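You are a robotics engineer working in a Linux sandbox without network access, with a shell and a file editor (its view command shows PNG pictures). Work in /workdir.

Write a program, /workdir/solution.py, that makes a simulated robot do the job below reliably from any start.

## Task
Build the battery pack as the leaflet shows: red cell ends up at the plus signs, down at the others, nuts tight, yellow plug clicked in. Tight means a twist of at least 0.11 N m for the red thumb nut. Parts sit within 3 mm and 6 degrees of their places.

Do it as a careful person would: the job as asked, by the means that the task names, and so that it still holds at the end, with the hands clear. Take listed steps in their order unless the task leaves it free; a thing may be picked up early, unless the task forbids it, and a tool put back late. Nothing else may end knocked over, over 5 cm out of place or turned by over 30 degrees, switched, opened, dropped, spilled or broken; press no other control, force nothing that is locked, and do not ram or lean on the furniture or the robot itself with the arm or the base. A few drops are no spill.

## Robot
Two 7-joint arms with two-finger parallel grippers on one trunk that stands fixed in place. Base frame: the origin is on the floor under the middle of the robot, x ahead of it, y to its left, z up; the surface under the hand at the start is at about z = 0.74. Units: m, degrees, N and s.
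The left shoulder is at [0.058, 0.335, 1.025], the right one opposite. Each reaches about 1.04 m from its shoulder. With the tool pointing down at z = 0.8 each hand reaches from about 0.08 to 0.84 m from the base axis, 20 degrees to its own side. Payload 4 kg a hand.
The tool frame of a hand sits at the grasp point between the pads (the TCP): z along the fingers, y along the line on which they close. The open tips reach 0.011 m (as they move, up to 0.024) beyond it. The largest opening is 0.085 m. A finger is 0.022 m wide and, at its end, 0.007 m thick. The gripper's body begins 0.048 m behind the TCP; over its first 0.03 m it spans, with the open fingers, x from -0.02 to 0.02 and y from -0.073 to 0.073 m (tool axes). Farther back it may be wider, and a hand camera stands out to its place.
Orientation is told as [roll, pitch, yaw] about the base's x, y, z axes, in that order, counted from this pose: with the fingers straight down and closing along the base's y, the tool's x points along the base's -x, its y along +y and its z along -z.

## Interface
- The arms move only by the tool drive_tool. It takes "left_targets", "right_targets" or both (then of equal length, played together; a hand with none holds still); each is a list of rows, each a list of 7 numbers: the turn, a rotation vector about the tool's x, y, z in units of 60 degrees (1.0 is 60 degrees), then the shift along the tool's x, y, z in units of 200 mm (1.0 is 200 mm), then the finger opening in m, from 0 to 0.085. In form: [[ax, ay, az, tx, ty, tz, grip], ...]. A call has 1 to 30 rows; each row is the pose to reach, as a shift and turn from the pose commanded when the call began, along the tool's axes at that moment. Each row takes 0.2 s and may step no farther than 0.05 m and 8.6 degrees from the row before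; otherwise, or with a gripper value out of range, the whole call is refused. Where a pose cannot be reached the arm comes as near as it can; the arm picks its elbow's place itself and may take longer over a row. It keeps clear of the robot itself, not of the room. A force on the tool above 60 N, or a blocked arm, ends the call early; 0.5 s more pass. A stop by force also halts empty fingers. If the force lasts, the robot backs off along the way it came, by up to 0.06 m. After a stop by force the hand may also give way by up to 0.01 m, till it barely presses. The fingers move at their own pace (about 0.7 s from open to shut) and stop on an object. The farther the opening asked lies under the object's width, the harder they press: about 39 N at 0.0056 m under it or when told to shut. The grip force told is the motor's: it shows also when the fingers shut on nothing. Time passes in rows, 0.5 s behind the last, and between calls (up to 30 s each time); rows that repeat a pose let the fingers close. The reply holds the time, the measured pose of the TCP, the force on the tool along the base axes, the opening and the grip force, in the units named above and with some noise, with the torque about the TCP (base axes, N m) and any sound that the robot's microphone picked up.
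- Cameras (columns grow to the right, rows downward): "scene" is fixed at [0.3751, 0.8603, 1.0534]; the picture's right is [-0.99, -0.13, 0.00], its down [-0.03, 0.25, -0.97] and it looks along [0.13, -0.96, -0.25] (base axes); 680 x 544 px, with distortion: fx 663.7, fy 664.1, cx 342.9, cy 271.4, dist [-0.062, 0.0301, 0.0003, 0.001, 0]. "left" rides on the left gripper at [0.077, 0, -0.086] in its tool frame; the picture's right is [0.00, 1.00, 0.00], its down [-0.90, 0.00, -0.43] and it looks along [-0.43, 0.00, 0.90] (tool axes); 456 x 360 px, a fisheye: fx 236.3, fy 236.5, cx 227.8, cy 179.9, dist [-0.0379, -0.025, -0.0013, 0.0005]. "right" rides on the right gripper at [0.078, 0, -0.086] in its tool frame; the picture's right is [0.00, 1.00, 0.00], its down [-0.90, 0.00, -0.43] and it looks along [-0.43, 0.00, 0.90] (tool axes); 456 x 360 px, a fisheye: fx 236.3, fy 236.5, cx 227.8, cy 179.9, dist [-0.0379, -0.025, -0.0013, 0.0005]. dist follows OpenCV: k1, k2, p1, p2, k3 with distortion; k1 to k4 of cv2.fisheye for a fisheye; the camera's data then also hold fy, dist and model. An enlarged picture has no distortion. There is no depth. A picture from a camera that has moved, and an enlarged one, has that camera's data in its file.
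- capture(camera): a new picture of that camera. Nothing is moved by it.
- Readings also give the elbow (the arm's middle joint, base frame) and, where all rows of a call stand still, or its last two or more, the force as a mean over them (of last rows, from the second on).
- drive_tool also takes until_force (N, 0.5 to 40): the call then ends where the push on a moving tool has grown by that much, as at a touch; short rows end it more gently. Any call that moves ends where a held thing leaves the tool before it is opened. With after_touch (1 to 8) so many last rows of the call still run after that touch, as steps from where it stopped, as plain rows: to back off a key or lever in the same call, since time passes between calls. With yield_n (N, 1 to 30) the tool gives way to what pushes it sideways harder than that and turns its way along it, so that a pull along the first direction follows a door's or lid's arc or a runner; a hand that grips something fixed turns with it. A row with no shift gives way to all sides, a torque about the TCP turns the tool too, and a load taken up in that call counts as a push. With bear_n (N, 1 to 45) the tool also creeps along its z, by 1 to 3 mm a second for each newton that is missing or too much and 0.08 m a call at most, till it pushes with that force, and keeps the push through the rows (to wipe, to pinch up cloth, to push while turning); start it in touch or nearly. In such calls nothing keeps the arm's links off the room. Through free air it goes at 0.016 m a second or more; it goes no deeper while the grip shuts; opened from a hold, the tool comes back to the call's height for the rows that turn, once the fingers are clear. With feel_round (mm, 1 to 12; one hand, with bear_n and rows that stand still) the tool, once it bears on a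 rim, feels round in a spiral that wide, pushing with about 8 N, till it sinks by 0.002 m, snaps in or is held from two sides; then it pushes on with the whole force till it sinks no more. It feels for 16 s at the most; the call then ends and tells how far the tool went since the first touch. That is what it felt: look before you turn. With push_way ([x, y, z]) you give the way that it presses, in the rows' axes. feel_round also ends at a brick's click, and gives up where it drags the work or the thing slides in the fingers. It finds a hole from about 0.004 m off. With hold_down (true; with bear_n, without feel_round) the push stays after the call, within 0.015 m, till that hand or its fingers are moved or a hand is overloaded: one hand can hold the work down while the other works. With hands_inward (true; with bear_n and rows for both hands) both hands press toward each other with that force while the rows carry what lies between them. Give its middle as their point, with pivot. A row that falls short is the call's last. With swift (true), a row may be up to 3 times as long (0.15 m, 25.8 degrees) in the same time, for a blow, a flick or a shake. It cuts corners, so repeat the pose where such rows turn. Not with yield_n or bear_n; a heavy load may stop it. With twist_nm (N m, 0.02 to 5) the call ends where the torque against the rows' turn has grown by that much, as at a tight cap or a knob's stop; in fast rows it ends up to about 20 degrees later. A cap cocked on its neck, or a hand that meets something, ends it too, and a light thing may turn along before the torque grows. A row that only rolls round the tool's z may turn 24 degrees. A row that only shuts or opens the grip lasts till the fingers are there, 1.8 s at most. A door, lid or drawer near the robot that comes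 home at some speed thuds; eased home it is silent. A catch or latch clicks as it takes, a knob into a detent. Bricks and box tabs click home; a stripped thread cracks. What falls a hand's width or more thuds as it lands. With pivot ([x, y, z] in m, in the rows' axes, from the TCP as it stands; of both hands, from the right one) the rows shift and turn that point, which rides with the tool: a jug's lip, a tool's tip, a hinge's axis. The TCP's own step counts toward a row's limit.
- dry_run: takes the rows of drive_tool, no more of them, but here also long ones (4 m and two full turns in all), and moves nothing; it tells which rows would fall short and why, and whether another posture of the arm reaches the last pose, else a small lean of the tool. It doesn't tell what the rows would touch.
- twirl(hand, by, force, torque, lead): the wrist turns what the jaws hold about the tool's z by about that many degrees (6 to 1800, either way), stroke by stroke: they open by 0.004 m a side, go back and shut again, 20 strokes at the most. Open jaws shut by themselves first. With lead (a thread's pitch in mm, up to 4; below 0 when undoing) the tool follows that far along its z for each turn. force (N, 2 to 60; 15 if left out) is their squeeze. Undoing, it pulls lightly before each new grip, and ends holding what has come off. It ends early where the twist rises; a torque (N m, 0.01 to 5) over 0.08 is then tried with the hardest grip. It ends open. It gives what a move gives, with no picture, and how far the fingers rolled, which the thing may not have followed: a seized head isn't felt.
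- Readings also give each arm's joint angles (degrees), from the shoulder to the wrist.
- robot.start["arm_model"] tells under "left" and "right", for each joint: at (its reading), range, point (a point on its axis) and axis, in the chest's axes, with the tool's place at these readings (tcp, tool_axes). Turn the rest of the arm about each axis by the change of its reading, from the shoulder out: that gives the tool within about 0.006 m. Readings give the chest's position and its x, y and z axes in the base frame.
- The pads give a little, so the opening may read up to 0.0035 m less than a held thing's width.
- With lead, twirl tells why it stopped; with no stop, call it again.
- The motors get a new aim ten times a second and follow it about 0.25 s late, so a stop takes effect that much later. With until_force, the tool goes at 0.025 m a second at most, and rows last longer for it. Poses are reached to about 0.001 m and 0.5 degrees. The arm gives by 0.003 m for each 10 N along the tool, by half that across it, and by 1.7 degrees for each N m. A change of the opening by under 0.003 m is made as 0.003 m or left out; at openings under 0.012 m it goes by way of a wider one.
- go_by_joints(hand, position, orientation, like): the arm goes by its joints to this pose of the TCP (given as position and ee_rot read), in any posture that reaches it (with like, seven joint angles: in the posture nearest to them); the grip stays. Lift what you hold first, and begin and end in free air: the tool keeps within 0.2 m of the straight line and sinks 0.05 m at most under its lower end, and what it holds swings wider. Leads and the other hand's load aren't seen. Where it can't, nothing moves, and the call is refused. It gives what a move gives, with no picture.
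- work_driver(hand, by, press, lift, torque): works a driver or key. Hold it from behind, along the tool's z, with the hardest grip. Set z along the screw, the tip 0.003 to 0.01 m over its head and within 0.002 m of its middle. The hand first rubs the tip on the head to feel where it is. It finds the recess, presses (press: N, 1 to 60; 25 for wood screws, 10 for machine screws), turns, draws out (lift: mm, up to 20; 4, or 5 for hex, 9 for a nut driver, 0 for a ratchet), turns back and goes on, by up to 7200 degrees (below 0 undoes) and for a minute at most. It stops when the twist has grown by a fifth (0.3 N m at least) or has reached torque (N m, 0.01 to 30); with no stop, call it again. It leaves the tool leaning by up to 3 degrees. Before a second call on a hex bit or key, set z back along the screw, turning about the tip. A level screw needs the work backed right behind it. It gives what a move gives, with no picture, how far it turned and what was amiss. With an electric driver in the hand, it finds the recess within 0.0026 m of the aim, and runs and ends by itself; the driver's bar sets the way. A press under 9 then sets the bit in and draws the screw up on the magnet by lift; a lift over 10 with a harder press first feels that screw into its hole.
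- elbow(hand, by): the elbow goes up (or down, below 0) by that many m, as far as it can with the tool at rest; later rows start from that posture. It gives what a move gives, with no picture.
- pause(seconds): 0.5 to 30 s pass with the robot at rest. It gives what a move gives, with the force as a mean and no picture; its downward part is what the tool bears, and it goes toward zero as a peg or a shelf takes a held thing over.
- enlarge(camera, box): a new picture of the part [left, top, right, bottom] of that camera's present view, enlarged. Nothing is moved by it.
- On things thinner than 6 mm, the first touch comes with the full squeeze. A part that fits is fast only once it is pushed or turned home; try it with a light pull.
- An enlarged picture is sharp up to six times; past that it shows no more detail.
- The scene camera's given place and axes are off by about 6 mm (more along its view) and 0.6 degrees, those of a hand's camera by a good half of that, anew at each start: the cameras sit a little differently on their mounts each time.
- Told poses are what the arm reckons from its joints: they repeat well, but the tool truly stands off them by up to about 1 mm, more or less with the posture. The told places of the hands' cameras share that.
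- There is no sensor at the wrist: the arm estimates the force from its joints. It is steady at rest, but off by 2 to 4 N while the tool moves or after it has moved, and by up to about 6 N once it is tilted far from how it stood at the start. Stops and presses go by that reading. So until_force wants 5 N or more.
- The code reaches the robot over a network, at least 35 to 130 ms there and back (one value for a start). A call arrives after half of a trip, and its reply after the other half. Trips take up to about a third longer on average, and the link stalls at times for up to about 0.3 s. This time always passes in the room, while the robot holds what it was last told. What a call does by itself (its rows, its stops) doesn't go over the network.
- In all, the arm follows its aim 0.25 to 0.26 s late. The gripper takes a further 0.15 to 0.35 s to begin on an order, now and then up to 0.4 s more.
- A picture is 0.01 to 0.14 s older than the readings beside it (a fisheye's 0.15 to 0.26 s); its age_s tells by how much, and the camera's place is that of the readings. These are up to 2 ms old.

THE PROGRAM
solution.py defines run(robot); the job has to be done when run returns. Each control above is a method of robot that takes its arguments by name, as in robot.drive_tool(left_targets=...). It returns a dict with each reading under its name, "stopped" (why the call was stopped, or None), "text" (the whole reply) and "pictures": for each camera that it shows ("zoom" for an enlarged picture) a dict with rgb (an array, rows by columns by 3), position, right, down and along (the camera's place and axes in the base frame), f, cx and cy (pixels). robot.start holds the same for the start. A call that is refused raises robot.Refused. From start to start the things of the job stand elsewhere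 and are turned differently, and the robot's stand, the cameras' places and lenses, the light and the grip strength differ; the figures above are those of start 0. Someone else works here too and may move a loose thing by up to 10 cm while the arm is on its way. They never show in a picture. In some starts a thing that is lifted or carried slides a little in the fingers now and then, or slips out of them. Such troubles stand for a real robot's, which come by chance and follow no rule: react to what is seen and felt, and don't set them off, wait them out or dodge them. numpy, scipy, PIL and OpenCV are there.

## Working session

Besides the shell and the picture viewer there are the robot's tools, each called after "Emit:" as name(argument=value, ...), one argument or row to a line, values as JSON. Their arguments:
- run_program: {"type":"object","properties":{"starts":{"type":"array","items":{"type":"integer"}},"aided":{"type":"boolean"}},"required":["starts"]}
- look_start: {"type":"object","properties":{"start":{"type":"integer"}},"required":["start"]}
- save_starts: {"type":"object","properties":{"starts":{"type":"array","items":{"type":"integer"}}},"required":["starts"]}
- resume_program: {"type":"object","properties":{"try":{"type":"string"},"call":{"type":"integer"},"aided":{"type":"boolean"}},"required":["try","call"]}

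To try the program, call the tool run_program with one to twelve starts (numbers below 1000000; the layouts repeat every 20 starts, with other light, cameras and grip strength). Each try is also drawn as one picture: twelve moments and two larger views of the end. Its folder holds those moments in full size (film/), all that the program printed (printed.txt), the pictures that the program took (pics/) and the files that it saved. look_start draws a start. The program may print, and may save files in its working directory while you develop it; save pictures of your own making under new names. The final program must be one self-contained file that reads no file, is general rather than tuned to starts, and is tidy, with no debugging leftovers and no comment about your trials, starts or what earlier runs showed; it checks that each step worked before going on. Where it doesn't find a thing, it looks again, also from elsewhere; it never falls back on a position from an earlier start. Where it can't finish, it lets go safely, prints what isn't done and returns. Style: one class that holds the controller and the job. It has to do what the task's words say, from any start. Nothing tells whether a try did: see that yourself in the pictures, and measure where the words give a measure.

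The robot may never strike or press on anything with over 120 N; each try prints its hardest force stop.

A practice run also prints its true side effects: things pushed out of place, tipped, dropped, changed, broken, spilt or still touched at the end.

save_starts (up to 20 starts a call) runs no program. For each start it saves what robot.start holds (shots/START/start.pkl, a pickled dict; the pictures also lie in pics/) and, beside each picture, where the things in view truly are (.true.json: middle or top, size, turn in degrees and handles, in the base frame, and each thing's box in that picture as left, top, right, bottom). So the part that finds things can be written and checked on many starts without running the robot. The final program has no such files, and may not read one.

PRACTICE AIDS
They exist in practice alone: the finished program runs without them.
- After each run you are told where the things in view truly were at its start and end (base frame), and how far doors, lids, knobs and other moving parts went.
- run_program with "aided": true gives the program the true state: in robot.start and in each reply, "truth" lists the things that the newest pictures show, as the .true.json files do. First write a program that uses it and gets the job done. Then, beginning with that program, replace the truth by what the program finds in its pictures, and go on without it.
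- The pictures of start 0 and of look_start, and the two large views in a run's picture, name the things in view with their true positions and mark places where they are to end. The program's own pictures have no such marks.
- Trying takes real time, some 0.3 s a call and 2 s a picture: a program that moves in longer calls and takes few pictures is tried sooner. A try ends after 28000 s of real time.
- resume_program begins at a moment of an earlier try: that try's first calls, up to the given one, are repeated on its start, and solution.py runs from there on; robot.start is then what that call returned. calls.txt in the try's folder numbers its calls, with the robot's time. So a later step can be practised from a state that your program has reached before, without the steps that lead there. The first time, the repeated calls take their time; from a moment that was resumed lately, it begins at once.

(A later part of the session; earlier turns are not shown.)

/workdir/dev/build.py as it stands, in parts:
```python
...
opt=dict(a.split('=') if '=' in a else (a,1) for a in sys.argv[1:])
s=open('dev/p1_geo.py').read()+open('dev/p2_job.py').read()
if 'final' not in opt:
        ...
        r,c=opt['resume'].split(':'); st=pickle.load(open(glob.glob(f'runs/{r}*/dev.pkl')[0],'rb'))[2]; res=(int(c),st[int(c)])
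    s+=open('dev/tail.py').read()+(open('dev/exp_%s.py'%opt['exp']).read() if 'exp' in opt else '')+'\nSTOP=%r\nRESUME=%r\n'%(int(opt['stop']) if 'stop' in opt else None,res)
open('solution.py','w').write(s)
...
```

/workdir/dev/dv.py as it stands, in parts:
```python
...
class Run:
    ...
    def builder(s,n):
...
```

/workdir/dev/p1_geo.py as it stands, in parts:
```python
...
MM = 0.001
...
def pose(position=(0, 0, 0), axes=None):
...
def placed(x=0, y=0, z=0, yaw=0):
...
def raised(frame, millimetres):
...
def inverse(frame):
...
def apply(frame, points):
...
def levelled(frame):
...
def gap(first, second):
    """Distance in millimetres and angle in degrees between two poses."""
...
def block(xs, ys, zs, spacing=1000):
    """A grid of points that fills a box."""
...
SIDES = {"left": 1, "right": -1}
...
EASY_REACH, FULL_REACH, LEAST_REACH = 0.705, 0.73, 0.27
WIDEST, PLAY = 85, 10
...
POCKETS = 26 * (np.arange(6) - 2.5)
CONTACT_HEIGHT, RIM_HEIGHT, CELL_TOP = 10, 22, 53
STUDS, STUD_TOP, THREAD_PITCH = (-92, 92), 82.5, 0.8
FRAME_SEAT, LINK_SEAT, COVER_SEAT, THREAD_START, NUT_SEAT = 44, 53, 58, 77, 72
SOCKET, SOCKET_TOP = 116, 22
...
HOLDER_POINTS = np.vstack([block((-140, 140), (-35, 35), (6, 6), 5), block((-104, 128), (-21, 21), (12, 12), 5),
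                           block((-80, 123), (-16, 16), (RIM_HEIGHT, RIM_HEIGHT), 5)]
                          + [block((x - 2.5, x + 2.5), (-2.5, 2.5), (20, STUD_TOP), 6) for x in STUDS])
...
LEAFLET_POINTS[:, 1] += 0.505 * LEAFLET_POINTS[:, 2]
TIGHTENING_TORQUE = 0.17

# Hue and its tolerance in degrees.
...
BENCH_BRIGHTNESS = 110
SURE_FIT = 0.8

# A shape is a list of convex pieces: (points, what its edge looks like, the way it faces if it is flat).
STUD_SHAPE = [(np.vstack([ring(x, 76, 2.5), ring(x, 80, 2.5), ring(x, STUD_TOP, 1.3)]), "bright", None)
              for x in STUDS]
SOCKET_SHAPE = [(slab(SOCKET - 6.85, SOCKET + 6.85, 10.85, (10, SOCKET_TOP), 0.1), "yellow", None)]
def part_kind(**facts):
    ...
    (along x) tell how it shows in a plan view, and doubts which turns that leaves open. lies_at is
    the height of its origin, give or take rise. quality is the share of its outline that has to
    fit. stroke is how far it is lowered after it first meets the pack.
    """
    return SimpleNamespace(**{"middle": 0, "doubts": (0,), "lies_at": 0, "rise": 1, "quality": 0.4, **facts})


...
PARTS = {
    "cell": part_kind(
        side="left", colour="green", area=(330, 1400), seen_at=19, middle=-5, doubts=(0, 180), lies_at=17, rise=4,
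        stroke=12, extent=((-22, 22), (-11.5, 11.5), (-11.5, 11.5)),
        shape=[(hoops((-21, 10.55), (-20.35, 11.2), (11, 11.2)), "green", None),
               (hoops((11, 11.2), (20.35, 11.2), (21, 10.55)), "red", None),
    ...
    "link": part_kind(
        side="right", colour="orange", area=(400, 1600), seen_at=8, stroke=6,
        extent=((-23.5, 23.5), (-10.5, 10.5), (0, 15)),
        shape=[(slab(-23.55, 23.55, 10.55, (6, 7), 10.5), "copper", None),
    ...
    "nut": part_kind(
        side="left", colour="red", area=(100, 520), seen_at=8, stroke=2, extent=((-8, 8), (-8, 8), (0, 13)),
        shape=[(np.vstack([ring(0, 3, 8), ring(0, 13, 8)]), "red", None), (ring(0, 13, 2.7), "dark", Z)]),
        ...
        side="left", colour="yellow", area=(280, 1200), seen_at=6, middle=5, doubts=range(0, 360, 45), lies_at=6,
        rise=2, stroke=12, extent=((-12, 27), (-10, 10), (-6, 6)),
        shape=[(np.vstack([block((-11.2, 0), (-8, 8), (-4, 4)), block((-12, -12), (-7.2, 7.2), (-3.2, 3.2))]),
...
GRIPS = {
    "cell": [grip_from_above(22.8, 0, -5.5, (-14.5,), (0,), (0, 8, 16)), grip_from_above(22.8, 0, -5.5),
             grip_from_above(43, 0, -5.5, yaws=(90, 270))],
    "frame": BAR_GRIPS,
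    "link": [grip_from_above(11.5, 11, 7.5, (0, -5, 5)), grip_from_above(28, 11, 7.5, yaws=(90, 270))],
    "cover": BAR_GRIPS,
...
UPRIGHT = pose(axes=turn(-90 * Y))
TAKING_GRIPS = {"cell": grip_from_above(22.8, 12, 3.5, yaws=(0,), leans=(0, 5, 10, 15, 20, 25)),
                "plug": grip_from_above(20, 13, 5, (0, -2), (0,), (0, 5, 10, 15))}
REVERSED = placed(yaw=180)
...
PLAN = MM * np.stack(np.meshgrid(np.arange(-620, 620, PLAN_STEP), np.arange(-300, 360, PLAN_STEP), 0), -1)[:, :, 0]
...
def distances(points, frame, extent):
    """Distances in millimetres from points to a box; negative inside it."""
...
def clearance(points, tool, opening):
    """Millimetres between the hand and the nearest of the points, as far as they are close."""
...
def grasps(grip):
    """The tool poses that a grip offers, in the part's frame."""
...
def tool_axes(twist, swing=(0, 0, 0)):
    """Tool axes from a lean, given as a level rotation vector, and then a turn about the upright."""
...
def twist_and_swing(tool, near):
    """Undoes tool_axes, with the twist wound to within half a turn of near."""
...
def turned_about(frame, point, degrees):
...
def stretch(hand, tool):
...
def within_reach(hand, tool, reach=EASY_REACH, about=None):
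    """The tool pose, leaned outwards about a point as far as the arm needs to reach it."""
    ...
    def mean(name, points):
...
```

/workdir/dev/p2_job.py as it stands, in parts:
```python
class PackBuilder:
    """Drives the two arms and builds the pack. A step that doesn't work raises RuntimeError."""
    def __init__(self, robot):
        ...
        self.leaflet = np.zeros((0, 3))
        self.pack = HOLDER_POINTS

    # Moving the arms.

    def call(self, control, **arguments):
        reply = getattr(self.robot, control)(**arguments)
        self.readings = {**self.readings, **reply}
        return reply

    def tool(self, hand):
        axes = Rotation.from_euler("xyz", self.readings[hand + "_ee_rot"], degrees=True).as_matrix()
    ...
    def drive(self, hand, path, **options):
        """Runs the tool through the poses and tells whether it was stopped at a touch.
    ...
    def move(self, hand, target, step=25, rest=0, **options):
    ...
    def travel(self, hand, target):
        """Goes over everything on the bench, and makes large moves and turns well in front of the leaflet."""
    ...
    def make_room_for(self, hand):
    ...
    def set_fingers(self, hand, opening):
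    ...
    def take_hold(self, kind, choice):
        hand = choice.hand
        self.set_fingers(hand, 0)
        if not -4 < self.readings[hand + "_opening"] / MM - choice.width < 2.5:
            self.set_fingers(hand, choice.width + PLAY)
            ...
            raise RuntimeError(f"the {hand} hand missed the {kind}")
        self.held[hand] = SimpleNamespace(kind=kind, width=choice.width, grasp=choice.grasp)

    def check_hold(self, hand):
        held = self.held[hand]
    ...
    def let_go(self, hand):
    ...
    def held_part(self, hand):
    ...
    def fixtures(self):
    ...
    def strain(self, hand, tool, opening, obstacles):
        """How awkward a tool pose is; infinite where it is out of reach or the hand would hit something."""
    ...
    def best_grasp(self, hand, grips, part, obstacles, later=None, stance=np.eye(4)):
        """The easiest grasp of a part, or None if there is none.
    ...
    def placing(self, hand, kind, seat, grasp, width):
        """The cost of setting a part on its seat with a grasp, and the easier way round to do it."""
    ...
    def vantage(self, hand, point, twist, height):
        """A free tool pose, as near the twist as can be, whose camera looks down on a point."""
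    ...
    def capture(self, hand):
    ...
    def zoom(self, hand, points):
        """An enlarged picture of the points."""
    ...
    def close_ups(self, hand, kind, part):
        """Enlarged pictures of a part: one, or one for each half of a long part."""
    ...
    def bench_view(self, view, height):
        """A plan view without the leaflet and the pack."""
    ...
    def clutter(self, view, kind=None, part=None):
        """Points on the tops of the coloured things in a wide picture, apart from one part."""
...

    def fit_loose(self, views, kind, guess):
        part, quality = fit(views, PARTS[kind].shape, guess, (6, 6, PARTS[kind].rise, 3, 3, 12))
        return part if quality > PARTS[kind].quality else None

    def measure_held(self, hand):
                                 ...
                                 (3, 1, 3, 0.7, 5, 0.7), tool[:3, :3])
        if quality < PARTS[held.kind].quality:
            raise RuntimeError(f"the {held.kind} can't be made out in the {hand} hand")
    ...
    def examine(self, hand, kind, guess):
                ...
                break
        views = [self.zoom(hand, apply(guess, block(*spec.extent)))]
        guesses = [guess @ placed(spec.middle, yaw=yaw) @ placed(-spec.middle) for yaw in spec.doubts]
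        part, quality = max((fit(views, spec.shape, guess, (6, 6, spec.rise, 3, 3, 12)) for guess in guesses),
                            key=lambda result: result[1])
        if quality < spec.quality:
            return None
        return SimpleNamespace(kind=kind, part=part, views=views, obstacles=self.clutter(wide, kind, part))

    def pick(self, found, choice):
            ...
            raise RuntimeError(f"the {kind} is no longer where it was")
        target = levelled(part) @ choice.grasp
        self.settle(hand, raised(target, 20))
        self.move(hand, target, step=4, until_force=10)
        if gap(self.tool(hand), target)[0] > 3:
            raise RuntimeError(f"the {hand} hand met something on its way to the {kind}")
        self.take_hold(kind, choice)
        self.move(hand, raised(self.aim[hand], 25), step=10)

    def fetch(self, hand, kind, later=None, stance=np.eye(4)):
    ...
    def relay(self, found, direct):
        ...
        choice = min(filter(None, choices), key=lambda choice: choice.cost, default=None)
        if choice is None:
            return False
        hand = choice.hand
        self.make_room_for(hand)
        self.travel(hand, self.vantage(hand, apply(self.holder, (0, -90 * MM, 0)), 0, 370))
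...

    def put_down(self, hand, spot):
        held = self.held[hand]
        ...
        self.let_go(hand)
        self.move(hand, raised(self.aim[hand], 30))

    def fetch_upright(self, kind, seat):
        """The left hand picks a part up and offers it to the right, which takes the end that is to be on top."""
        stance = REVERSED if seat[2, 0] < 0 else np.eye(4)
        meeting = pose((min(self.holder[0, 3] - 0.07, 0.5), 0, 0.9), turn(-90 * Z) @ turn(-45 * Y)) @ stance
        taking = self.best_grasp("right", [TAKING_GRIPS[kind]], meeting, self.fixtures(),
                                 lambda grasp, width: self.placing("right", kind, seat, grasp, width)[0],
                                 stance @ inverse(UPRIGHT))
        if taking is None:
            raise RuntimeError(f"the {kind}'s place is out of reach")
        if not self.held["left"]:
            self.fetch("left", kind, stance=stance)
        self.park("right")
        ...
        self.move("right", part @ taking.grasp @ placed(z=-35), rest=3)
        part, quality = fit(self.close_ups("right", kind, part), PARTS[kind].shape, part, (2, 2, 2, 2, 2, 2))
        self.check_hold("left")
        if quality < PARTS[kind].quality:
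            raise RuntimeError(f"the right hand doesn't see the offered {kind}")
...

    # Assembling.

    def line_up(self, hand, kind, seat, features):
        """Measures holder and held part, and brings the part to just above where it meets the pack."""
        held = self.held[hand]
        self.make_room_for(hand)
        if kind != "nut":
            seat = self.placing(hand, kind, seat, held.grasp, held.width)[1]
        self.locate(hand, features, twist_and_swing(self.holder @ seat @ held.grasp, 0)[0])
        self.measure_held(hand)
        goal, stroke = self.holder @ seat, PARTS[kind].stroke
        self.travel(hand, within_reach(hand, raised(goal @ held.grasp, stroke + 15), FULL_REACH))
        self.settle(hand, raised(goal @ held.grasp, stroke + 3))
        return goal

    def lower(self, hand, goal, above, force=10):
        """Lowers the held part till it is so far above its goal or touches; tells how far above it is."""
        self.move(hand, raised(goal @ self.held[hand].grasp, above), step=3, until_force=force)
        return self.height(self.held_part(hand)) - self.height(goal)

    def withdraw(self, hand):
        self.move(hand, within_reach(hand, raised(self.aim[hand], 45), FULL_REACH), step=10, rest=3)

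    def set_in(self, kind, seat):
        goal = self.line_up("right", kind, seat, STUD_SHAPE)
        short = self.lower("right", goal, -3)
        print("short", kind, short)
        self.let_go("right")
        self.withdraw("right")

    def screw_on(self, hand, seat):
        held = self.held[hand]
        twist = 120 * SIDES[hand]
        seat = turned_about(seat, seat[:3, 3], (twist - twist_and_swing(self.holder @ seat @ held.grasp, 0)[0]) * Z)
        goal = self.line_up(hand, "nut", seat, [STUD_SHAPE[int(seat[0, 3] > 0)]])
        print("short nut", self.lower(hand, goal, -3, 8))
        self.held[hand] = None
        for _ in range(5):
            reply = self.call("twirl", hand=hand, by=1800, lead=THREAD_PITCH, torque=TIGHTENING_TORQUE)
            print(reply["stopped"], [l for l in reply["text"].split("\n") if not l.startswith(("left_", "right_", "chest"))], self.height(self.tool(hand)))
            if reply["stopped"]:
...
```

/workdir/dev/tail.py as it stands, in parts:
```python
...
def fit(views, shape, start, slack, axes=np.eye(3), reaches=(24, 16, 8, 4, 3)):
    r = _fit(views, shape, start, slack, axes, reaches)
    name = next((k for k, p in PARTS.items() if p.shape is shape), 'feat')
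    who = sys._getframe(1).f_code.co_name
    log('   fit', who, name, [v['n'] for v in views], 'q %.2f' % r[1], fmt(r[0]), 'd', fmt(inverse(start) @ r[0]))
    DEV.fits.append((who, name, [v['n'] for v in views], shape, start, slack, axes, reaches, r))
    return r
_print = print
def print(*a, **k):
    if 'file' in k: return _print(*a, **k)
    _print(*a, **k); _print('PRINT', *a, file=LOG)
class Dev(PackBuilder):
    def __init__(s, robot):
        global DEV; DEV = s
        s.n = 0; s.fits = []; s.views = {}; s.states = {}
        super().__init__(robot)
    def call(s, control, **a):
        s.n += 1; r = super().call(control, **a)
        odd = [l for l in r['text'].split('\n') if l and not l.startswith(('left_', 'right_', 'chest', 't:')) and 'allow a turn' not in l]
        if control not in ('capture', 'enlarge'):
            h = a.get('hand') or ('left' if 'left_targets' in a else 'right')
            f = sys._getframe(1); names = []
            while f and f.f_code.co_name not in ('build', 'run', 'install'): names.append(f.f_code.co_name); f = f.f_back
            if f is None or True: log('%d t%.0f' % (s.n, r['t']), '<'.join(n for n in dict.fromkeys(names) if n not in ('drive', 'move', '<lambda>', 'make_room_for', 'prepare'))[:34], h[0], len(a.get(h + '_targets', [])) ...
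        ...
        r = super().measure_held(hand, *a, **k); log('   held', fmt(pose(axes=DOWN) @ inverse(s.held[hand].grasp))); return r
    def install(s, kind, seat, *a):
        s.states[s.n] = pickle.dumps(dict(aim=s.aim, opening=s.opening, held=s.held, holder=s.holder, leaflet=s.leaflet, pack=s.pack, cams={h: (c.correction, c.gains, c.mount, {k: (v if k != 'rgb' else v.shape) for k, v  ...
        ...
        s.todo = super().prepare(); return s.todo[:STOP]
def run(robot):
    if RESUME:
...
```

View /workdir/dev/m.png

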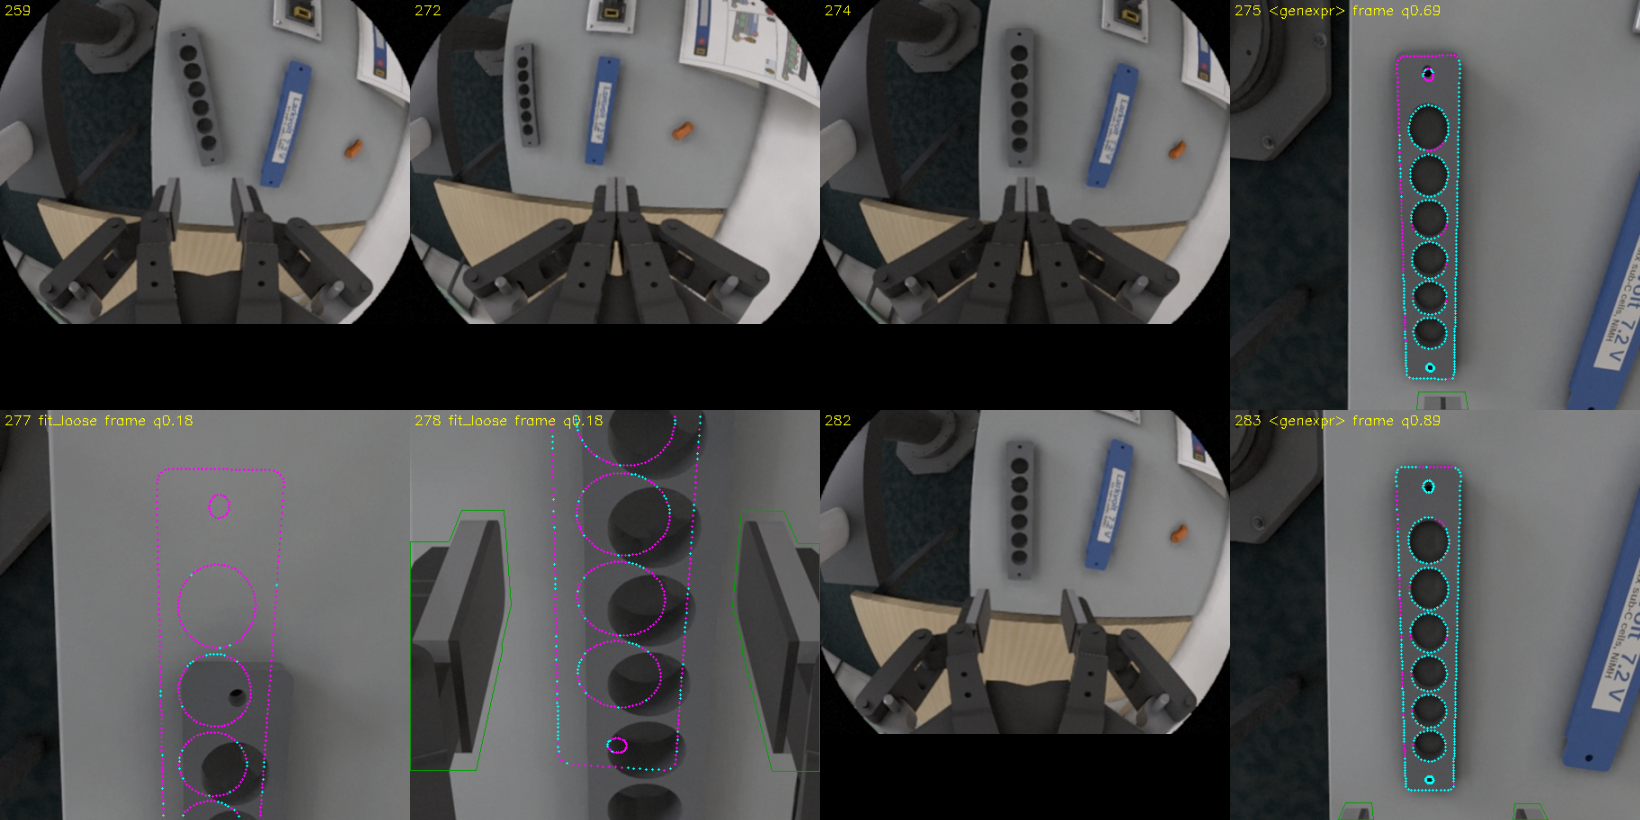

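```bash
cd /workdir
python3 - <<'E'
def rep(s,a,b):
    assert s.count(a)==1,(s.count(a),a); return s.replace(a,b)
p=open('dev/p1_geo.py').read()
p=rep(p,"CONTACT_HEIGHT, RIM_HEIGHT, CELL_TOP = 10, 22, 53","CONTACT_HEIGHT, RIM_HEIGHT = 10, 22")
p=rep(p,"FRAME_SEAT, LINK_SEAT, COVER_SEAT, THREAD_START, NUT_SEAT = 44, 53, 58, 77, 72","FRAME_SEAT, LINK_SEAT, COVER_SEAT, THREAD_START, NUT_SEAT = 44, 53, 58, 76.8, 72")
p=rep(p,"TIGHTENING_TORQUE = 0.17\n","TIGHTENING_TORQUE = 0.18\nATTEMPTS = 6\n")
p=rep(p,"SURE_FIT = 0.8\n","# The shares of an outline that have to fit, and that leave no doubt.\nFAIR_FIT, SURE_FIT = 0.5, 0.8\n")
p=rep(p,'''    the height of its origin, give or take rise. quality is the share of its outline that has to
    fit. stroke is how far it is lowered after it first meets the pack.
    """
    return SimpleNamespace(**{"middle": 0, "doubts": (0,), "lies_at": 0, "rise": 1, "quality": 0.4, **facts})
''','''    the height of its origin, give or take rise. stroke is how far it is lowered after it first
    meets the pack, pushes the forces tried where it sticks, and thread how far it is then screwed
    down. shows are the pieces of its shape that can still be seen once it is in its seat.
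    """
    return SimpleNamespace(**{"middle": 0, "doubts": (0,), "lies_at": 0, "rise": 1, "pushes": (15, 22),
                              "thread": 0, "shows": slice(None), **facts})
''')
p=rep(p,"stroke=12, extent=((-22, 22)","stroke=12, shows=slice(2, 4), extent=((-22, 22)")
p=rep(p,"seen_at=8, stroke=6,\n","seen_at=8, stroke=6, shows=slice(2),\n")
p=rep(p,"seen_at=8, stroke=2, extent=((-8, 8), (-8, 8), (0, 13)),","seen_at=8, stroke=STUD_TOP - THREAD_START, pushes=(10, 12),\n        thread=THREAD_START - NUT_SEAT, shows=slice(1), extent=((-8, 8), (-8, 8), (0, 13)),")
p=rep(p,"rise=2, stroke=12, extent","rise=2, stroke=12, pushes=(25, 35, 45, 45), shows=slice(1, 3), extent")
open('dev/p1_geo.py','w').write(p)

j=open('dev/p2_job.py').read()
j=rep(j,"        self.pack = HOLDER_POINTS\n","        self.pack = HOLDER_POINTS\n        self.snapped = self.over_seat = False\n")
j=rep(j,"        self.readings = {**self.readings, **reply}\n","        self.readings = {**self.readings, **reply}\n        self.snapped |= any(row.startswith(\"heard\") and (\"snap\" in row or \"click\" in row)\n                            for row in reply[\"text\"].splitlines())\n")
j=rep(j,"width=choice.width, grasp=choice.grasp)\n\n    def check_hold","width=choice.width, grasp=choice.grasp, troubles=0)\n\n    def check_hold")
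j=rep(j,'''        part, quality = fit(views, PARTS[kind].shape, guess, (6, 6, PARTS[kind].rise, 3, 3, 12))
        return part if quality > PARTS[kind].quality else None
''','''        """The pose near a guess of a part that lies on the bench, or None."""
        spec = PARTS[kind]
        starts = (guess @ placed(spec.middle, yaw=doubt) @ placed(x - spec.middle, y, 0, yaw)
                  for (x, y, yaw), doubt in product(NUDGES, doubts))
        part, quality = best_fit(views, spec.shape, starts, (6, 6, spec.rise, 3, 3, 12))
        return part if quality > FAIR_FIT else None
''').replace("def fit_loose(self, views, kind, guess):","def fit_loose(self, views, kind, guess, doubts=(0,)):")
j=rep(j,'''        if quality < PARTS[held.kind].quality:''','''        if quality < FAIR_FIT:''')
j=rep(j,'''        views = [self.zoom(hand, apply(guess, block(*spec.extent)))]
        guesses = [guess @ placed(spec.middle, yaw=yaw) @ placed(-spec.middle) for yaw in spec.doubts]
        part, quality = max((fit(views, spec.shape, guess, (6, 6, spec.rise, 3, 3, 12)) for guess in guesses),
                            key=lambda result: result[1])
        if quality < spec.quality:
            return None
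        return SimpleNamespace(kind=kind, part=part, views=views, obstacles=self.clutter(wide, kind, part))
''','''        part = self.fit_loose([self.zoom(hand, apply(guess, block(*spec.extent)))], kind, guess, spec.doubts)
        if part is None:
            return None
        return SimpleNamespace(kind=kind, part=part, obstacles=self.clutter(wide, kind, part))
''')
j=rep(j,'''        target = levelled(part) @ choice.grasp
        self.settle(hand, raised(target, 20))
        self.move(hand, target, step=4, until_force=10)
        if gap(self.tool(hand), target)[0] > 3:
            raise RuntimeError(f"the {hand} hand met something on its way to the {kind}")
        self.take_hold(kind, choice)
        self.move(hand, raised(self.aim[hand], 25), step=10)
''','''        self.close_on(kind, levelled(part), choice)
        self.move(hand, raised(self.aim[hand], 25), step=10)

    def close_on(self, kind, part, choice):
        """Comes down over a part and grips it."""
        hand, target = choice.hand, part @ choice.grasp
        self.settle(hand, raised(target, 20))
        self.move(hand, target, step=4, until_force=10)
        if gap(self.tool(hand), target)[0] > 3:
            raise RuntimeError(f"the {hand} hand met something on its way to the {kind}")
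        self.take_hold(kind, choice)
''')
a=j.index("        hand = choice.hand\n        self.make_room_for(hand)\n        self.travel(hand, self.vantage(hand, apply(self.holder, (0, -90"); b=j.index("    def put_down")
j=j[:a]+'''        def later(spot, obstacles):
            next_choice = direct(spot, obstacles)
            return next_choice.cost if next_choice else np.inf

        spot = self.free_spot(choice.hand, kind, choice, placed(z=PARTS[kind].lies_at), later, found.part)
        if spot is None:
            return False
        self.pick(found, choice)
        self.put_down(choice.hand, spot)
        return True

    def free_spot(self, hand, kind, hold, rest, later=None, part=None):
        """Where in front of the holder a part can be put down with a hold, or None.

        rest is its pose over the bench there, later(spot, obstacles) the cost of what follows, and
        part where it lies now.
        """
        self.make_room_for(hand)
        self.travel(hand, self.vantage(hand, apply(self.holder, (0, -90 * MM, 0)), 0, 370))
        view = self.capture(hand)
        rgb, seen = self.bench_view(view, 5)
        unsafe = apply(raised(self.holder, 10), PLAN[::3, ::3][(~seen | (rgb.mean(2) < 70))[::3, ::3]])
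        obstacles = self.clutter(view, kind, part)
        best, blocked = (np.inf, None), np.vstack([obstacles, unsafe])
        for x, y in sorted(product(range(-240, 241, 30), range(-70, -146, -25)), key=lambda spot: np.hypot(*spot)):
            for yaw in (0, 180, 90, 270):
                ground = self.holder @ placed(x, y, 0, yaw)
                if best[0] > 12 and distances(blocked, ground, (*PARTS[kind].extent[:2], (-50, 50))).min() > 20:
                    cost = self.strain(hand, ground @ rest @ hold.grasp, hold.width + PLAY, obstacles)
                    if later and cost < best[0]:
                        cost += later(ground @ rest, obstacles)
                    if cost < best[0]:
                        best = cost, ground @ rest
        return best[1]

'''+j[b:]
j=rep(j,"        if choice is None:\n            return False\n        def later","        if choice is None:\n            return False\n\n        def later")
j=rep(j,'''        self.move(hand, raised(self.aim[hand], 30))

''','''        self.move(hand, raised(self.aim[hand], 30))

    def set_aside(self, hand):
        """Puts down what a hand holds, the way up that it hangs from the fingers."""
        held = self.held[hand]
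        axes = (tool_axes(0) @ held.grasp[:3, :3].T)
        lowest = (block(*PARTS[held.kind].extent) @ axes.T)[:, 2].min()
        spot = self.free_spot(hand, held.kind, held, pose(-lowest * Z, axes))
        if spot is None:
            raise RuntimeError(f"there is no room to put the {held.kind} down")
        self.put_down(hand, spot)

''')
j=rep(j,'''        part, quality = fit(self.close_ups("right", kind, part), PARTS[kind].shape, part, (2, 2, 2, 2, 2, 2))
        self.check_hold("left")
        if quality < PARTS[kind].quality:''','''        starts = (raised(part, rise) for rise in (0, 3, -3, -7))
        part, quality = best_fit(self.close_ups("right", kind, part), PARTS[kind].shape, starts, (2, 2, 2, 2, 2, 2))
        self.check_hold("left")
        if quality < FAIR_FIT:''')
a=j.index("    # Assembling.")
j=j[:a]+'''    # Assembling.

    def fitter(self, kind, seat):
        """The hand that sets a part. A nut is turned by the left hand where that reaches it well."""
        top = self.holder @ seat @ next(grasps(GRIPS["nut"][0]))
        by_left = kind == "nut" and stretch("left", top) < max(stretch("right", top), EASY_REACH)
        return "left" if by_left else "right"

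    def line_up(self, hand, kind, seat):
        """Measures holder and held part, and brings the part to just above where it meets the pack."""
        def goal_for(grasp):
            if kind != "nut":
                return self.holder @ self.placing(hand, kind, seat, grasp, held.width)[1]
            goal = raised(self.holder @ seat, spec.thread)
            goal = turned_about(goal, goal[:3, 3], (120 * SIDES[hand] - twist_and_swing(goal @ grasp, 0)[0]) * Z)
            return within_reach(hand, goal @ grasp, FULL_REACH, goal[:3, 3]) @ inverse(grasp)

        held, spec = self.held[hand], PARTS[kind]
        features = {"plug": SOCKET_SHAPE, "nut": [STUD_SHAPE[int(seat[0, 3] > 0)]]}.get(kind, STUD_SHAPE)
        self.make_room_for(hand)
        self.locate(hand, features, twist_and_swing(goal_for(held.grasp) @ held.grasp, 0)[0])
        self.measure_held(hand)
        goal = goal_for(held.grasp)
        target = goal @ held.grasp
        if clearance(self.fixtures(), target, held.width + PLAY) < -4:
            raise RuntimeError(f"the {kind} sits askew in the {hand} hand")
        self.over_seat = True
        self.travel(hand, within_reach(hand, raised(target, max(spec.stroke + 12, 48)), FULL_REACH))
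        if self.move(hand, raised(target, spec.stroke + 5), step=5, until_force=12):
            raise RuntimeError(f"something is in the way of the {kind}")
        self.settle(hand, raised(target, spec.stroke + 3))
        return goal

    def push_home(self, hand, goal):
        """Lowers the held part to its goal. Where it sticks the hand pushes, on a rim after feeling round."""
        def short():
            return self.height(self.held_part(hand)) - self.height(goal)

        kind, spec = self.held[hand].kind, PARTS[self.held[hand].kind]
        self.snapped = False
        self.move(hand, raised(goal @ self.held[hand].grasp, -3), step=3, until_force=10)
        for force in spec.pushes:
            if short() < 2.2 and (kind != "plug" or self.snapped):
                return
            options = {"bear_n": force, "push_way": (-self.aim[hand][2, :3]).tolist()}
            if short() > spec.stroke - 3.5:
                self.drive(hand, [self.aim[hand]] * 2, feel_round=2.5, **options)
            else:
                self.drive(hand, [self.aim[hand]] * 15, **options)
            self.aim[hand] = self.tool(hand)
        if short() > 2.2:
            self.move(hand, raised(self.aim[hand], spec.stroke + 5 - short()), step=3)
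            raise RuntimeError(f"the {kind} doesn't go into its seat")

    def tighten(self, hand):
        """Takes the nut anew by its middle if it has shifted in the fingers, and screws it down."""
        nut, tool = self.held_part(hand), self.tool(hand)
        centred = nut[:3, 3] + next(grasps(GRIPS["nut"][0]))[2, 3] * Z
        centred = within_reach(hand, pose(centred, tool_axes(twist_and_swing(tool, 0)[0])), FULL_REACH, nut[:3, 3])
        distance, angle = gap(tool, centred)
        if distance > 1.5 or angle > 2:
            self.let_go(hand)
            self.settle(hand, centred)
        self.held[hand] = None
        for _ in range(5):
            stopped = self.call("twirl", hand=hand, by=1800, lead=THREAD_PITCH, torque=TIGHTENING_TORQUE)["stopped"]
            tight = "torque asked for" in (stopped or "")
            if tight:
                break
        self.aim[hand] = self.tool(hand)
        self.set_fingers(hand, 30)
        if not tight:
            raise RuntimeError("the nut doesn't get tight")

    def find_at_seat(self, hand, kind, seat):
        """The pose of a part in or over its seat and how many millimetres it is off; None if none shows."""
        spec, goal = PARTS[kind], self.holder @ seat
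        shape = spec.shape[spec.shows]
        starts = (raised(goal, above) for above in np.arange(0, spec.stroke + spec.thread + 3, 4))
        part, quality = best_fit(self.close_ups(hand, kind, goal), shape, starts, (1, 1, 3, 1.5, 1.5, 2),
                                 reaches=(16, 8, 4, 3))
        points = np.vstack([points for points, _, facing in shape if facing is None or goal[2, :3] @ facing > 0])
        if quality < FAIR_FIT:
            return None, np.inf
        return part, np.linalg.norm(apply(part, points) - apply(goal, points), axis=1).max() / MM

    def look_over_seat(self, hand, kind, seat):
        """Like find_at_seat, but from places chosen for it."""
        for twist, height in ((90, 190), (150, 170), (30, 170)):
            above = apply(self.holder, [seat[0, 3], 0, max(seat[2, 3], 60 * MM)])
            self.travel(hand, self.vantage(hand, above, twist * SIDES[hand], height))
            part, off = self.find_at_seat(hand, kind, seat)
            if part is not None:
                break
        return part, off

    def retake(self, hand, kind, seat):
        """Grips a part that was left in or over its seat. Gives its goal, or None if it isn't there."""
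        part, _ = self.look_over_seat(hand, kind, seat)
        if part is None:
            return None
        goal = raised(self.holder @ seat, PARTS[kind].thread)
        rise = self.height(part) - self.height(goal)
        standing = pose(part[:3, 3], goal[:3, :3])
        grip, stance = (TAKING_GRIPS[kind], inverse(pose(axes=seat[:3, :3]))) if kind in TAKING_GRIPS else (
            GRIPS[kind][0], np.eye(4))
        choice = self.best_grasp(hand, [grip], standing, self.fixtures(), stance=stance)
        if choice is None:
            raise RuntimeError(f"the {kind} can't be gripped where it is")
        self.opening[hand] = choice.width + PLAY
        self.travel(hand, within_reach(hand, raised(standing @ choice.grasp, 45), FULL_REACH))
        self.close_on(kind, standing, choice)
        return raised(standing, -max(rise, 0))

    def install(self, kind, seat):
        """Brings a part to its seat, fastens it and looks whether it sits right."""
        hand, goal = self.fitter(kind, seat), None
        if self.over_seat and not self.held[hand]:
            goal = self.retake(hand, kind, seat)
        if goal is None:
            self.over_seat = False
            if not self.held[hand] and kind in TAKING_GRIPS:
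                self.fetch_upright(kind, seat)
            elif not self.held[hand] and kind == "nut":
                self.fetch(hand, kind)
            elif not self.held[hand]:
                self.fetch(hand, kind, lambda grasp, width: self.placing(hand, kind, seat, grasp, width)[0])
            goal = self.line_up(hand, kind, seat)
        self.push_home(hand, goal)
        if kind == "nut":
            self.tighten(hand)
        else:
            self.let_go(hand)
        self.move(hand, within_reach(hand, raised(self.aim[hand], 45), FULL_REACH), step=10, rest=3)
        if self.find_at_seat(hand, kind, seat)[1] > 3.5 and self.look_over_seat(hand, kind, seat)[1] > 3.5:
            raise RuntimeError(f"the {kind} isn't seen in its seat")

    def recover(self, giving_up=False):
        """After a mishap: a hold that has failed twice is given up, so that the part is taken anew."""
        if all(self.held.values()):
            self.let_go("left")
        for hand, held in self.held.items():
            if held:
                held.troubles += 1
                if held.troubles > 1 or giving_up:
                    self.over_seat = False
                    self.set_aside(hand)

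    def attempt(self, action, *arguments):
        """Runs an action and tells whether it worked."""
        try:
            action(*arguments)
        except (RuntimeError, self.robot.Refused) as trouble:
            print(f"Trouble: {trouble}.")
            return False
        return True

    def complete(self, kind, seat):
        self.over_seat = False
        for _ in range(ATTEMPTS):
            if self.attempt(self.install, kind, seat):
                self.pack = np.vstack([self.pack, apply(seat, block(*PARTS[kind].extent, 6))])
                return True
            self.attempt(self.recover)
        return False

    def prepare(self):
        """Finds the holder, reads its signs and calibrates the cameras."""
        self.find_holder()
        self.plus = self.study_front()
        self.calibrate("right")
        holder = self.holder
        self.calibrate("left")
        self.holder = holder

    def steps(self):
        """The leaflet's steps: each part with its seat in the holder's frame."""
        red_up, red_down = placed(z=CONTACT_HEIGHT + 21) @ UPRIGHT, placed(z=CONTACT_HEIGHT + 21.8) @ UPRIGHT @ REVERSED
        return ([("cell", placed(x) @ red_up) for x, plus in zip(POCKETS, self.plus) if plus]
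                + [("cell", placed(x) @ red_down) for x, plus in zip(POCKETS, self.plus) if not plus]
                + [("frame", placed(z=FRAME_SEAT))]
                + [("link", placed(x, 0, LINK_SEAT)) for x in POCKETS.reshape(3, 2).mean(1)]
                + [("cover", placed(z=COVER_SEAT))]
                + [("nut", placed(x, 0, NUT_SEAT)) for x in STUDS]
                + [("plug", placed(SOCKET, 0, SOCKET_TOP) @ UPRIGHT)])

    def build(self):
        if self.attempt(self.prepare) or self.attempt(self.prepare):
            steps = self.steps()
            while steps and self.complete(*steps[0]):
                del steps[0]
            print("Not fitted: " + ", ".join(kind for kind, _ in steps) + "." if steps else "The pack is built.")
        else:
            print("Nothing is fitted: the holder couldn't be measured.")
        self.attempt(self.recover, True)
        for hand in SIDES:
            self.attempt(self.park, hand)


def run(robot):
    PackBuilder(robot).build()
'''
j=rep(j,"        self.snapped = self.over_seat = False\n","        self.plus = []\n        self.snapped = self.over_seat = False\n")
open('dev/p2_job.py','w').write(j)
p=open('dev/p1_geo.py').read()
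p=rep(p,"FAIR_FIT, SURE_FIT = 0.5, 0.8\n","FAIR_FIT, SURE_FIT = 0.5, 0.8\n# Shifts and turns from a guess at which a fit is begun.\nNUDGES = ((0, 0, 0), (0, 0, 4), (0, 0, -4), (0, 4, 0), (0, -4, 0), (5, 0, 0), (-5, 0, 0))\n")
open('dev/p1_geo.py','w').write(p)

t=open('dev/tail.py').read()
t=rep(t,"    who = sys._getframe(1).f_code.co_name\n    log('   fit', who, name, [v['n'] for v in views], 'q %.2f' % r[1], fmt(r[0]), 'd', fmt(inverse(start) @ r[0]))\n    DEV.fits.append((who, name, [v['n'] for v in views], shape, start, slack, axes, reaches, r))\n    return r\n",
"""    who = sys._getframe(1).f_code.co_name
    if who != 'best_fit': note(who, views, shape, start, slack, axes, reaches, r, 1)
    return r
def note(who, views, shape, start, slack, axes, reaches, r, count):
    name = next((k for k, p in PARTS.items() if any(shape[0] is piece for piece in p.shape)), 'feat')
    log('   fit', who, name, [v['n'] for v in views], 'x%d q %.2f' % (count, r[1]), fmt(r[0]), 'd', fmt(inverse(start) @ r[0]))
    DEV.fits.append((who, name, [v['n'] for v in views], shape, start, slack, axes, reaches, r))
_best_fit = best_fit
def best_fit(views, shape, starts, slack, axes=np.eye(3), reaches=(24, 16, 8, 4, 3)):
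    used = []
    def each():
        for s in starts: used.append(s); yield s
    r = _best_fit(views, shape, each(), slack, axes, reaches)
    f = sys._getframe(1); who = f.f_code.co_name
    if who == 'fit_loose': who = f.f_back.f_code.co_name
    note(who, views, shape, used[0], slack, axes, reaches, r, len(used))
    return r
""")
t=rep(t,"    name = next((k for k, p in PARTS.items() if p.shape is shape), 'feat')\n","")
a=t.index("    def install(s, kind"); b=t.index("def run(robot)")
t=t[:a]+'''    def push_home(s, hand, goal):
        try: super().push_home(hand, goal)
        finally:
            if s.held[hand]: log('   short %.2f' % (s.height(s.held_part(hand)) - s.height(goal)), 'snapped', s.snapped)
    def find_at_seat(s, *a):
        r = super().find_at_seat(*a); log('   seat off %.2f' % r[1]); return r
    def complete(s, kind, seat):
        s.states[s.n] = pickle.dumps(dict(aim=s.aim, opening=s.opening, held=s.held, holder=s.holder, leaflet=s.leaflet, pack=s.pack, plus=s.plus, cams={h: (c.correction, c.gains, c.mount, {k: (v if k != 'rgb' else v.shape) for k, v in c.lens.items()}) for h, c in s.cameras.items()}, index=next(i for i, (k, q) in enumerate(PackBuilder.steps(s)) if k == kind and np.allclose(q, seat))))
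        log('=== STEP', kind, fmt(seat), 'after call', s.n, 't %.0f cpu %.0f' % (s.readings['t'], time.process_time())); return super().complete(kind, seat)
    def prepare(s):
        s.first = 0
        if not RESUME: return super().prepare()
        st = pickle.loads(RESUME[1]); s.n = RESUME[0]; s.first = st['index']; s.plus = st.get('plus', [True, False] * 3)
        for k in ('aim', 'opening', 'held', 'holder', 'leaflet', 'pack'): setattr(s, k, st[k])
        for h, (c, g, m, lens) in st['cams'].items(): s.cameras[h] = SimpleNamespace(correction=c, gains=g, mount=m, lens={**lens, 'rgb': np.zeros(lens['rgb'])})
    def steps(s): return super().steps()[s.first:STOP]
'''+t[b:]
t=rep(t,"('build', 'run', 'install')","('build', 'run', 'install', 'attempt')")
open('dev/tail.py','w').write(t)
E
python3 dev/build.py && python3 -m pyflakes solution.py 2>/dev/null | head; grep -n "quality" dev/p2_job.py; python3 - <<'E'
import sys; sys.path.insert(0,'dev')
from dv import *
r=Run('010'); v=r.view(510); b=r.builder(510); spec=PARTS['plug']; goal=b.holder@placed(SOCKET,0,SOCKET_TOP)@UPRIGHT
T,q=best_fit([v],spec.shape[spec.shows],[goal],(1,1,3,1.5,1.5,2),reaches=(16,8,4,3)); print(q,fmt(inverse(goal)@T))
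E
```

```text
264:        part, quality = best_fit(views, spec.shape, starts, (6, 6, spec.rise, 3, 3, 12))
265:        return part if quality > FAIR_FIT else None
273:        part, quality = best_fit(self.close_ups(hand, held.kind, expected), PARTS[held.kind].shape, starts,
275:        if quality < FAIR_FIT:
390:            holder, quality = fit(views, features, self.holder, slack, reaches=(20, 12, 6, 4, 3))
391:            if quality > 0.45:
545:        part, quality = best_fit(self.close_ups("right", kind, part), PARTS[kind].shape, starts, (2, 2, 2, 2, 2, 2))
547:        if quality < FAIR_FIT:
638:        part, quality = best_fit(self.close_ups(hand, kind, goal), shape, starts, (1, 1, 3, 1.5, 1.5, 2),
641:        if quality < FAIR_FIT:
0.6483516483516484 [1.73 1.15 -2.88 | 0.2 1.5 0.3]
```

```bash
cd /workdir && python3 - <<'E'
def rep(s,a,b):
    assert s.count(a)==1,(s.count(a),a); return s.replace(a,b)
j=open('dev/p2_job.py').read()
j=rep(j,'''        """The pose of a part in or over its seat and how many millimetres it is off; None if none shows."""''',
'''        """The pose of a part in or over its seat, and whether it sits right; None if no such part shows.

        Sideways there is more leeway, because the holder can shift a little in its nest.
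        """''')
j=rep(j,'''        points = np.vstack([points for points, _, facing in shape if facing is None or goal[2, :3] @ facing > 0])
        if quality < FAIR_FIT:
            return None, np.inf
        return part, np.linalg.norm(apply(part, points) - apply(goal, points), axis=1).max() / MM
''','''        if quality < FAIR_FIT:
            return None, False
        points = np.vstack([points for points, _, facing in shape if facing is None or goal[2, :3] @ facing > 0])
        return part, np.all(np.abs(apply(part, points) - apply(goal, points)) < MM * np.array([5, 5, 3.2]))
''')
j=rep(j,"part, off = self.find_at_seat(hand, kind, seat)\n            if part is not None:\n                break\n        return part, off","part, seated = self.find_at_seat(hand, kind, seat)\n            if part is not None:\n                break\n        return part, seated")
j=rep(j,"if self.find_at_seat(hand, kind, seat)[1] > 3.5 and self.look_over_seat(hand, kind, seat)[1] > 3.5:","if not (self.find_at_seat(hand, kind, seat)[1] or self.look_over_seat(hand, kind, seat)[1]):")
open('dev/p2_job.py','w').write(j)
t=open('dev/tail.py').read()
t=rep(t,"log('   seat off %.2f' % r[1])","log('   seated', r[1])")
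open('dev/tail.py','w').write(t)
E
python3 - <<'E'
import sys; sys.path.insert(0,'dev')
from truth import things
from collections import Counter
for s in range(20):
    T=things(s); print(s,dict(Counter(t['name'].split()[-1] for t in T if t['name'].split()[-1] in ('cell','frame','link','cover','nut','plug','holder','board','rest','leaflet'))))
print(set(t['name'] for s in range(20) for t in things(s)))
for t in things(1):
    if t['name'].split()[-1] in ('holder','leaflet','cell','plug'): print(t)
E
```

```text
0 {'cover': 1, 'board': 1, 'link': 3, 'cell': 6, 'frame': 1, 'rest': 1, 'nut': 2, 'plug': 1}
1 {'cover': 1, 'link': 3, 'cell': 6, 'frame': 1, 'leaflet': 1, 'rest': 1, 'nut': 2, 'plug': 1}
2 {'cover': 1, 'board': 1, 'link': 3, 'cell': 6, 'frame': 1, 'rest': 1, 'nut': 2, 'plug': 1}
3 {'cover': 1, 'board': 1, 'link': 3, 'cell': 6, 'frame': 1, 'rest': 1, 'nut': 2, 'plug': 1}
4 {'cover': 1, 'holder': 1, 'link': 3, 'cell': 6, 'frame': 1, 'rest': 1, 'nut': 2, 'plug': 1}
5 {'cover': 1, 'board': 1, 'link': 3, 'cell': 6, 'frame': 1, 'rest': 1, 'nut': 2, 'plug': 1}
6 {'cover': 1, 'board': 1, 'holder': 1, 'link': 3, 'cell': 6, 'frame': 1, 'nut': 2, 'plug': 1}
7 {'cover': 1, 'board': 1, 'holder': 1, 'link': 3, 'cell': 6, 'frame': 1, 'nut': 2, 'plug': 1}
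8 {'cover': 1, 'holder': 1, 'link': 3, 'cell': 6, 'frame': 1, 'leaflet': 1, 'nut': 2, 'plug': 1}
9 {'cover': 1, 'board': 1, 'holder': 1, 'link': 3, 'cell': 6, 'frame': 1, 'nut': 2, 'plug': 1}
10 {'cover': 1, 'board': 1, 'holder': 1, 'link': 2, 'cell': 6, 'frame': 1, 'rest': 1, 'nut': 2, 'plug': 1}
11 {'cover': 1, 'board': 1, 'link': 3, 'cell': 6, 'frame': 1, 'rest': 1, 'nut': 2, 'plug': 1}
12 {'cover': 1, 'board': 1, 'link': 3, 'cell': 6, 'frame': 1, 'rest': 1, 'nut': 2, 'plug': 1}
13 {'cover': 1, 'holder': 1, 'link': 3, 'cell': 6, 'frame': 1, 'leaflet': 1, 'nut': 2, 'plug': 1}
14 {'cover': 1, 'board': 1, 'holder': 1, 'link': 3, 'cell': 6, 'frame': 1, 'nut': 2, 'plug': 1}
15 {'cover': 1, 'holder': 1, 'link': 3, 'cell': 6, 'frame': 1, 'leaflet': 1, 'nut': 2, 'plug': 1}
16 {'cover': 1, 'board': 1, 'link': 3, 'cell': 6, 'frame': 1, 'rest': 1, 'nut': 2, 'plug': 1}
17 {'cover': 1, 'holder': 1, 'link': 3, 'cell': 6, 'frame': 1, 'leaflet': 1, 'nut': 2, 'plug': 1}
18 {'cover': 1, 'holder': 1, 'link': 3, 'cell': 6, 'frame': 1, 'rest': 1, 'nut': 2, 'plug': 1}
19 {'cover': 1, 'board': 1, 'link': 3, 'cell': 6, 'frame': 1, 'rest': 1, 'nut': 2, 'plug': 1}
{'cell holder', 'yellow arming plug', 'blue pack cover', 'copper link', 'leaflet', 'red thumb nut', 'plug rest', 'grey cell frame', 'cell board', 'green cell'}
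{'name': 'green cell', 'centre': [0.331, 0.099, 0.759], 'size': [0.023, 0.022, 0.043], 'yaw': -100.0, 'tilt': 90, 'foot_top_z': [0.748, 0.77], 'box': [349, 346, 384, 371]}
{'name': 'green cell', 'centre': [0.339, 0.14, 0.759], 'size': [0.023, 0.022, 0.043], 'yaw': -100.0, 'tilt': 90, 'foot_top_z': [0.748, 0.77], 'box': [332, 360, 369, 386]}
{'name': 'green cell', 'centre': [0.346, 0.181, 0.759], 'size': [0.023, 0.022, 0.043], 'yaw': -100.0, 'tilt': 90, 'foot_top_z': [0.748, 0.77], 'box': [315, 376, 354, 404]}
{'name': 'green cell', 'centre': [0.353, 0.223, 0.759], 'size': [0.023, 0.022, 0.043], 'yaw': -100.0, 'tilt': 90, 'foot_top_z': [0.748, 0.77], 'box': [296, 393, 336, 422]}
{'name': 'green cell', 'centre': [0.36, 0.264, 0.759], 'size': [0.023, 0.022, 0.043], 'yaw': -100.0, 'tilt': 90, 'foot_top_z': [0.748, 0.77], 'box': [275, 411, 317, 441]}
{'name': 'green cell', 'centre': [0.368, 0.306, 0.759], 'size': [0.023, 0.022, 0.043], 'yaw': -100.0, 'tilt': 90, 'foot_top_z': [0.748, 0.77], 'box': [253, 431, 297, 463]}
{'name': 'leaflet', 'centre': [0.694, -0.022, 0.873], 'size': [0.42, 0.193, 0.265], 'yaw': -95.0, 'tilt': 0, 'foot_top_z': [0.74, 1.005], 'box': [27, 111, 293, 366]}
{'name': 'yellow arming plug', 'centre': [0.463, 0.166, 0.746], 'size': [0.012, 0.02, 0.04], 'yaw': -8.0, 'tilt': 90, 'foot_top_z': [0.74, 0.752], 'box': [238, 364, 268, 383]}
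```

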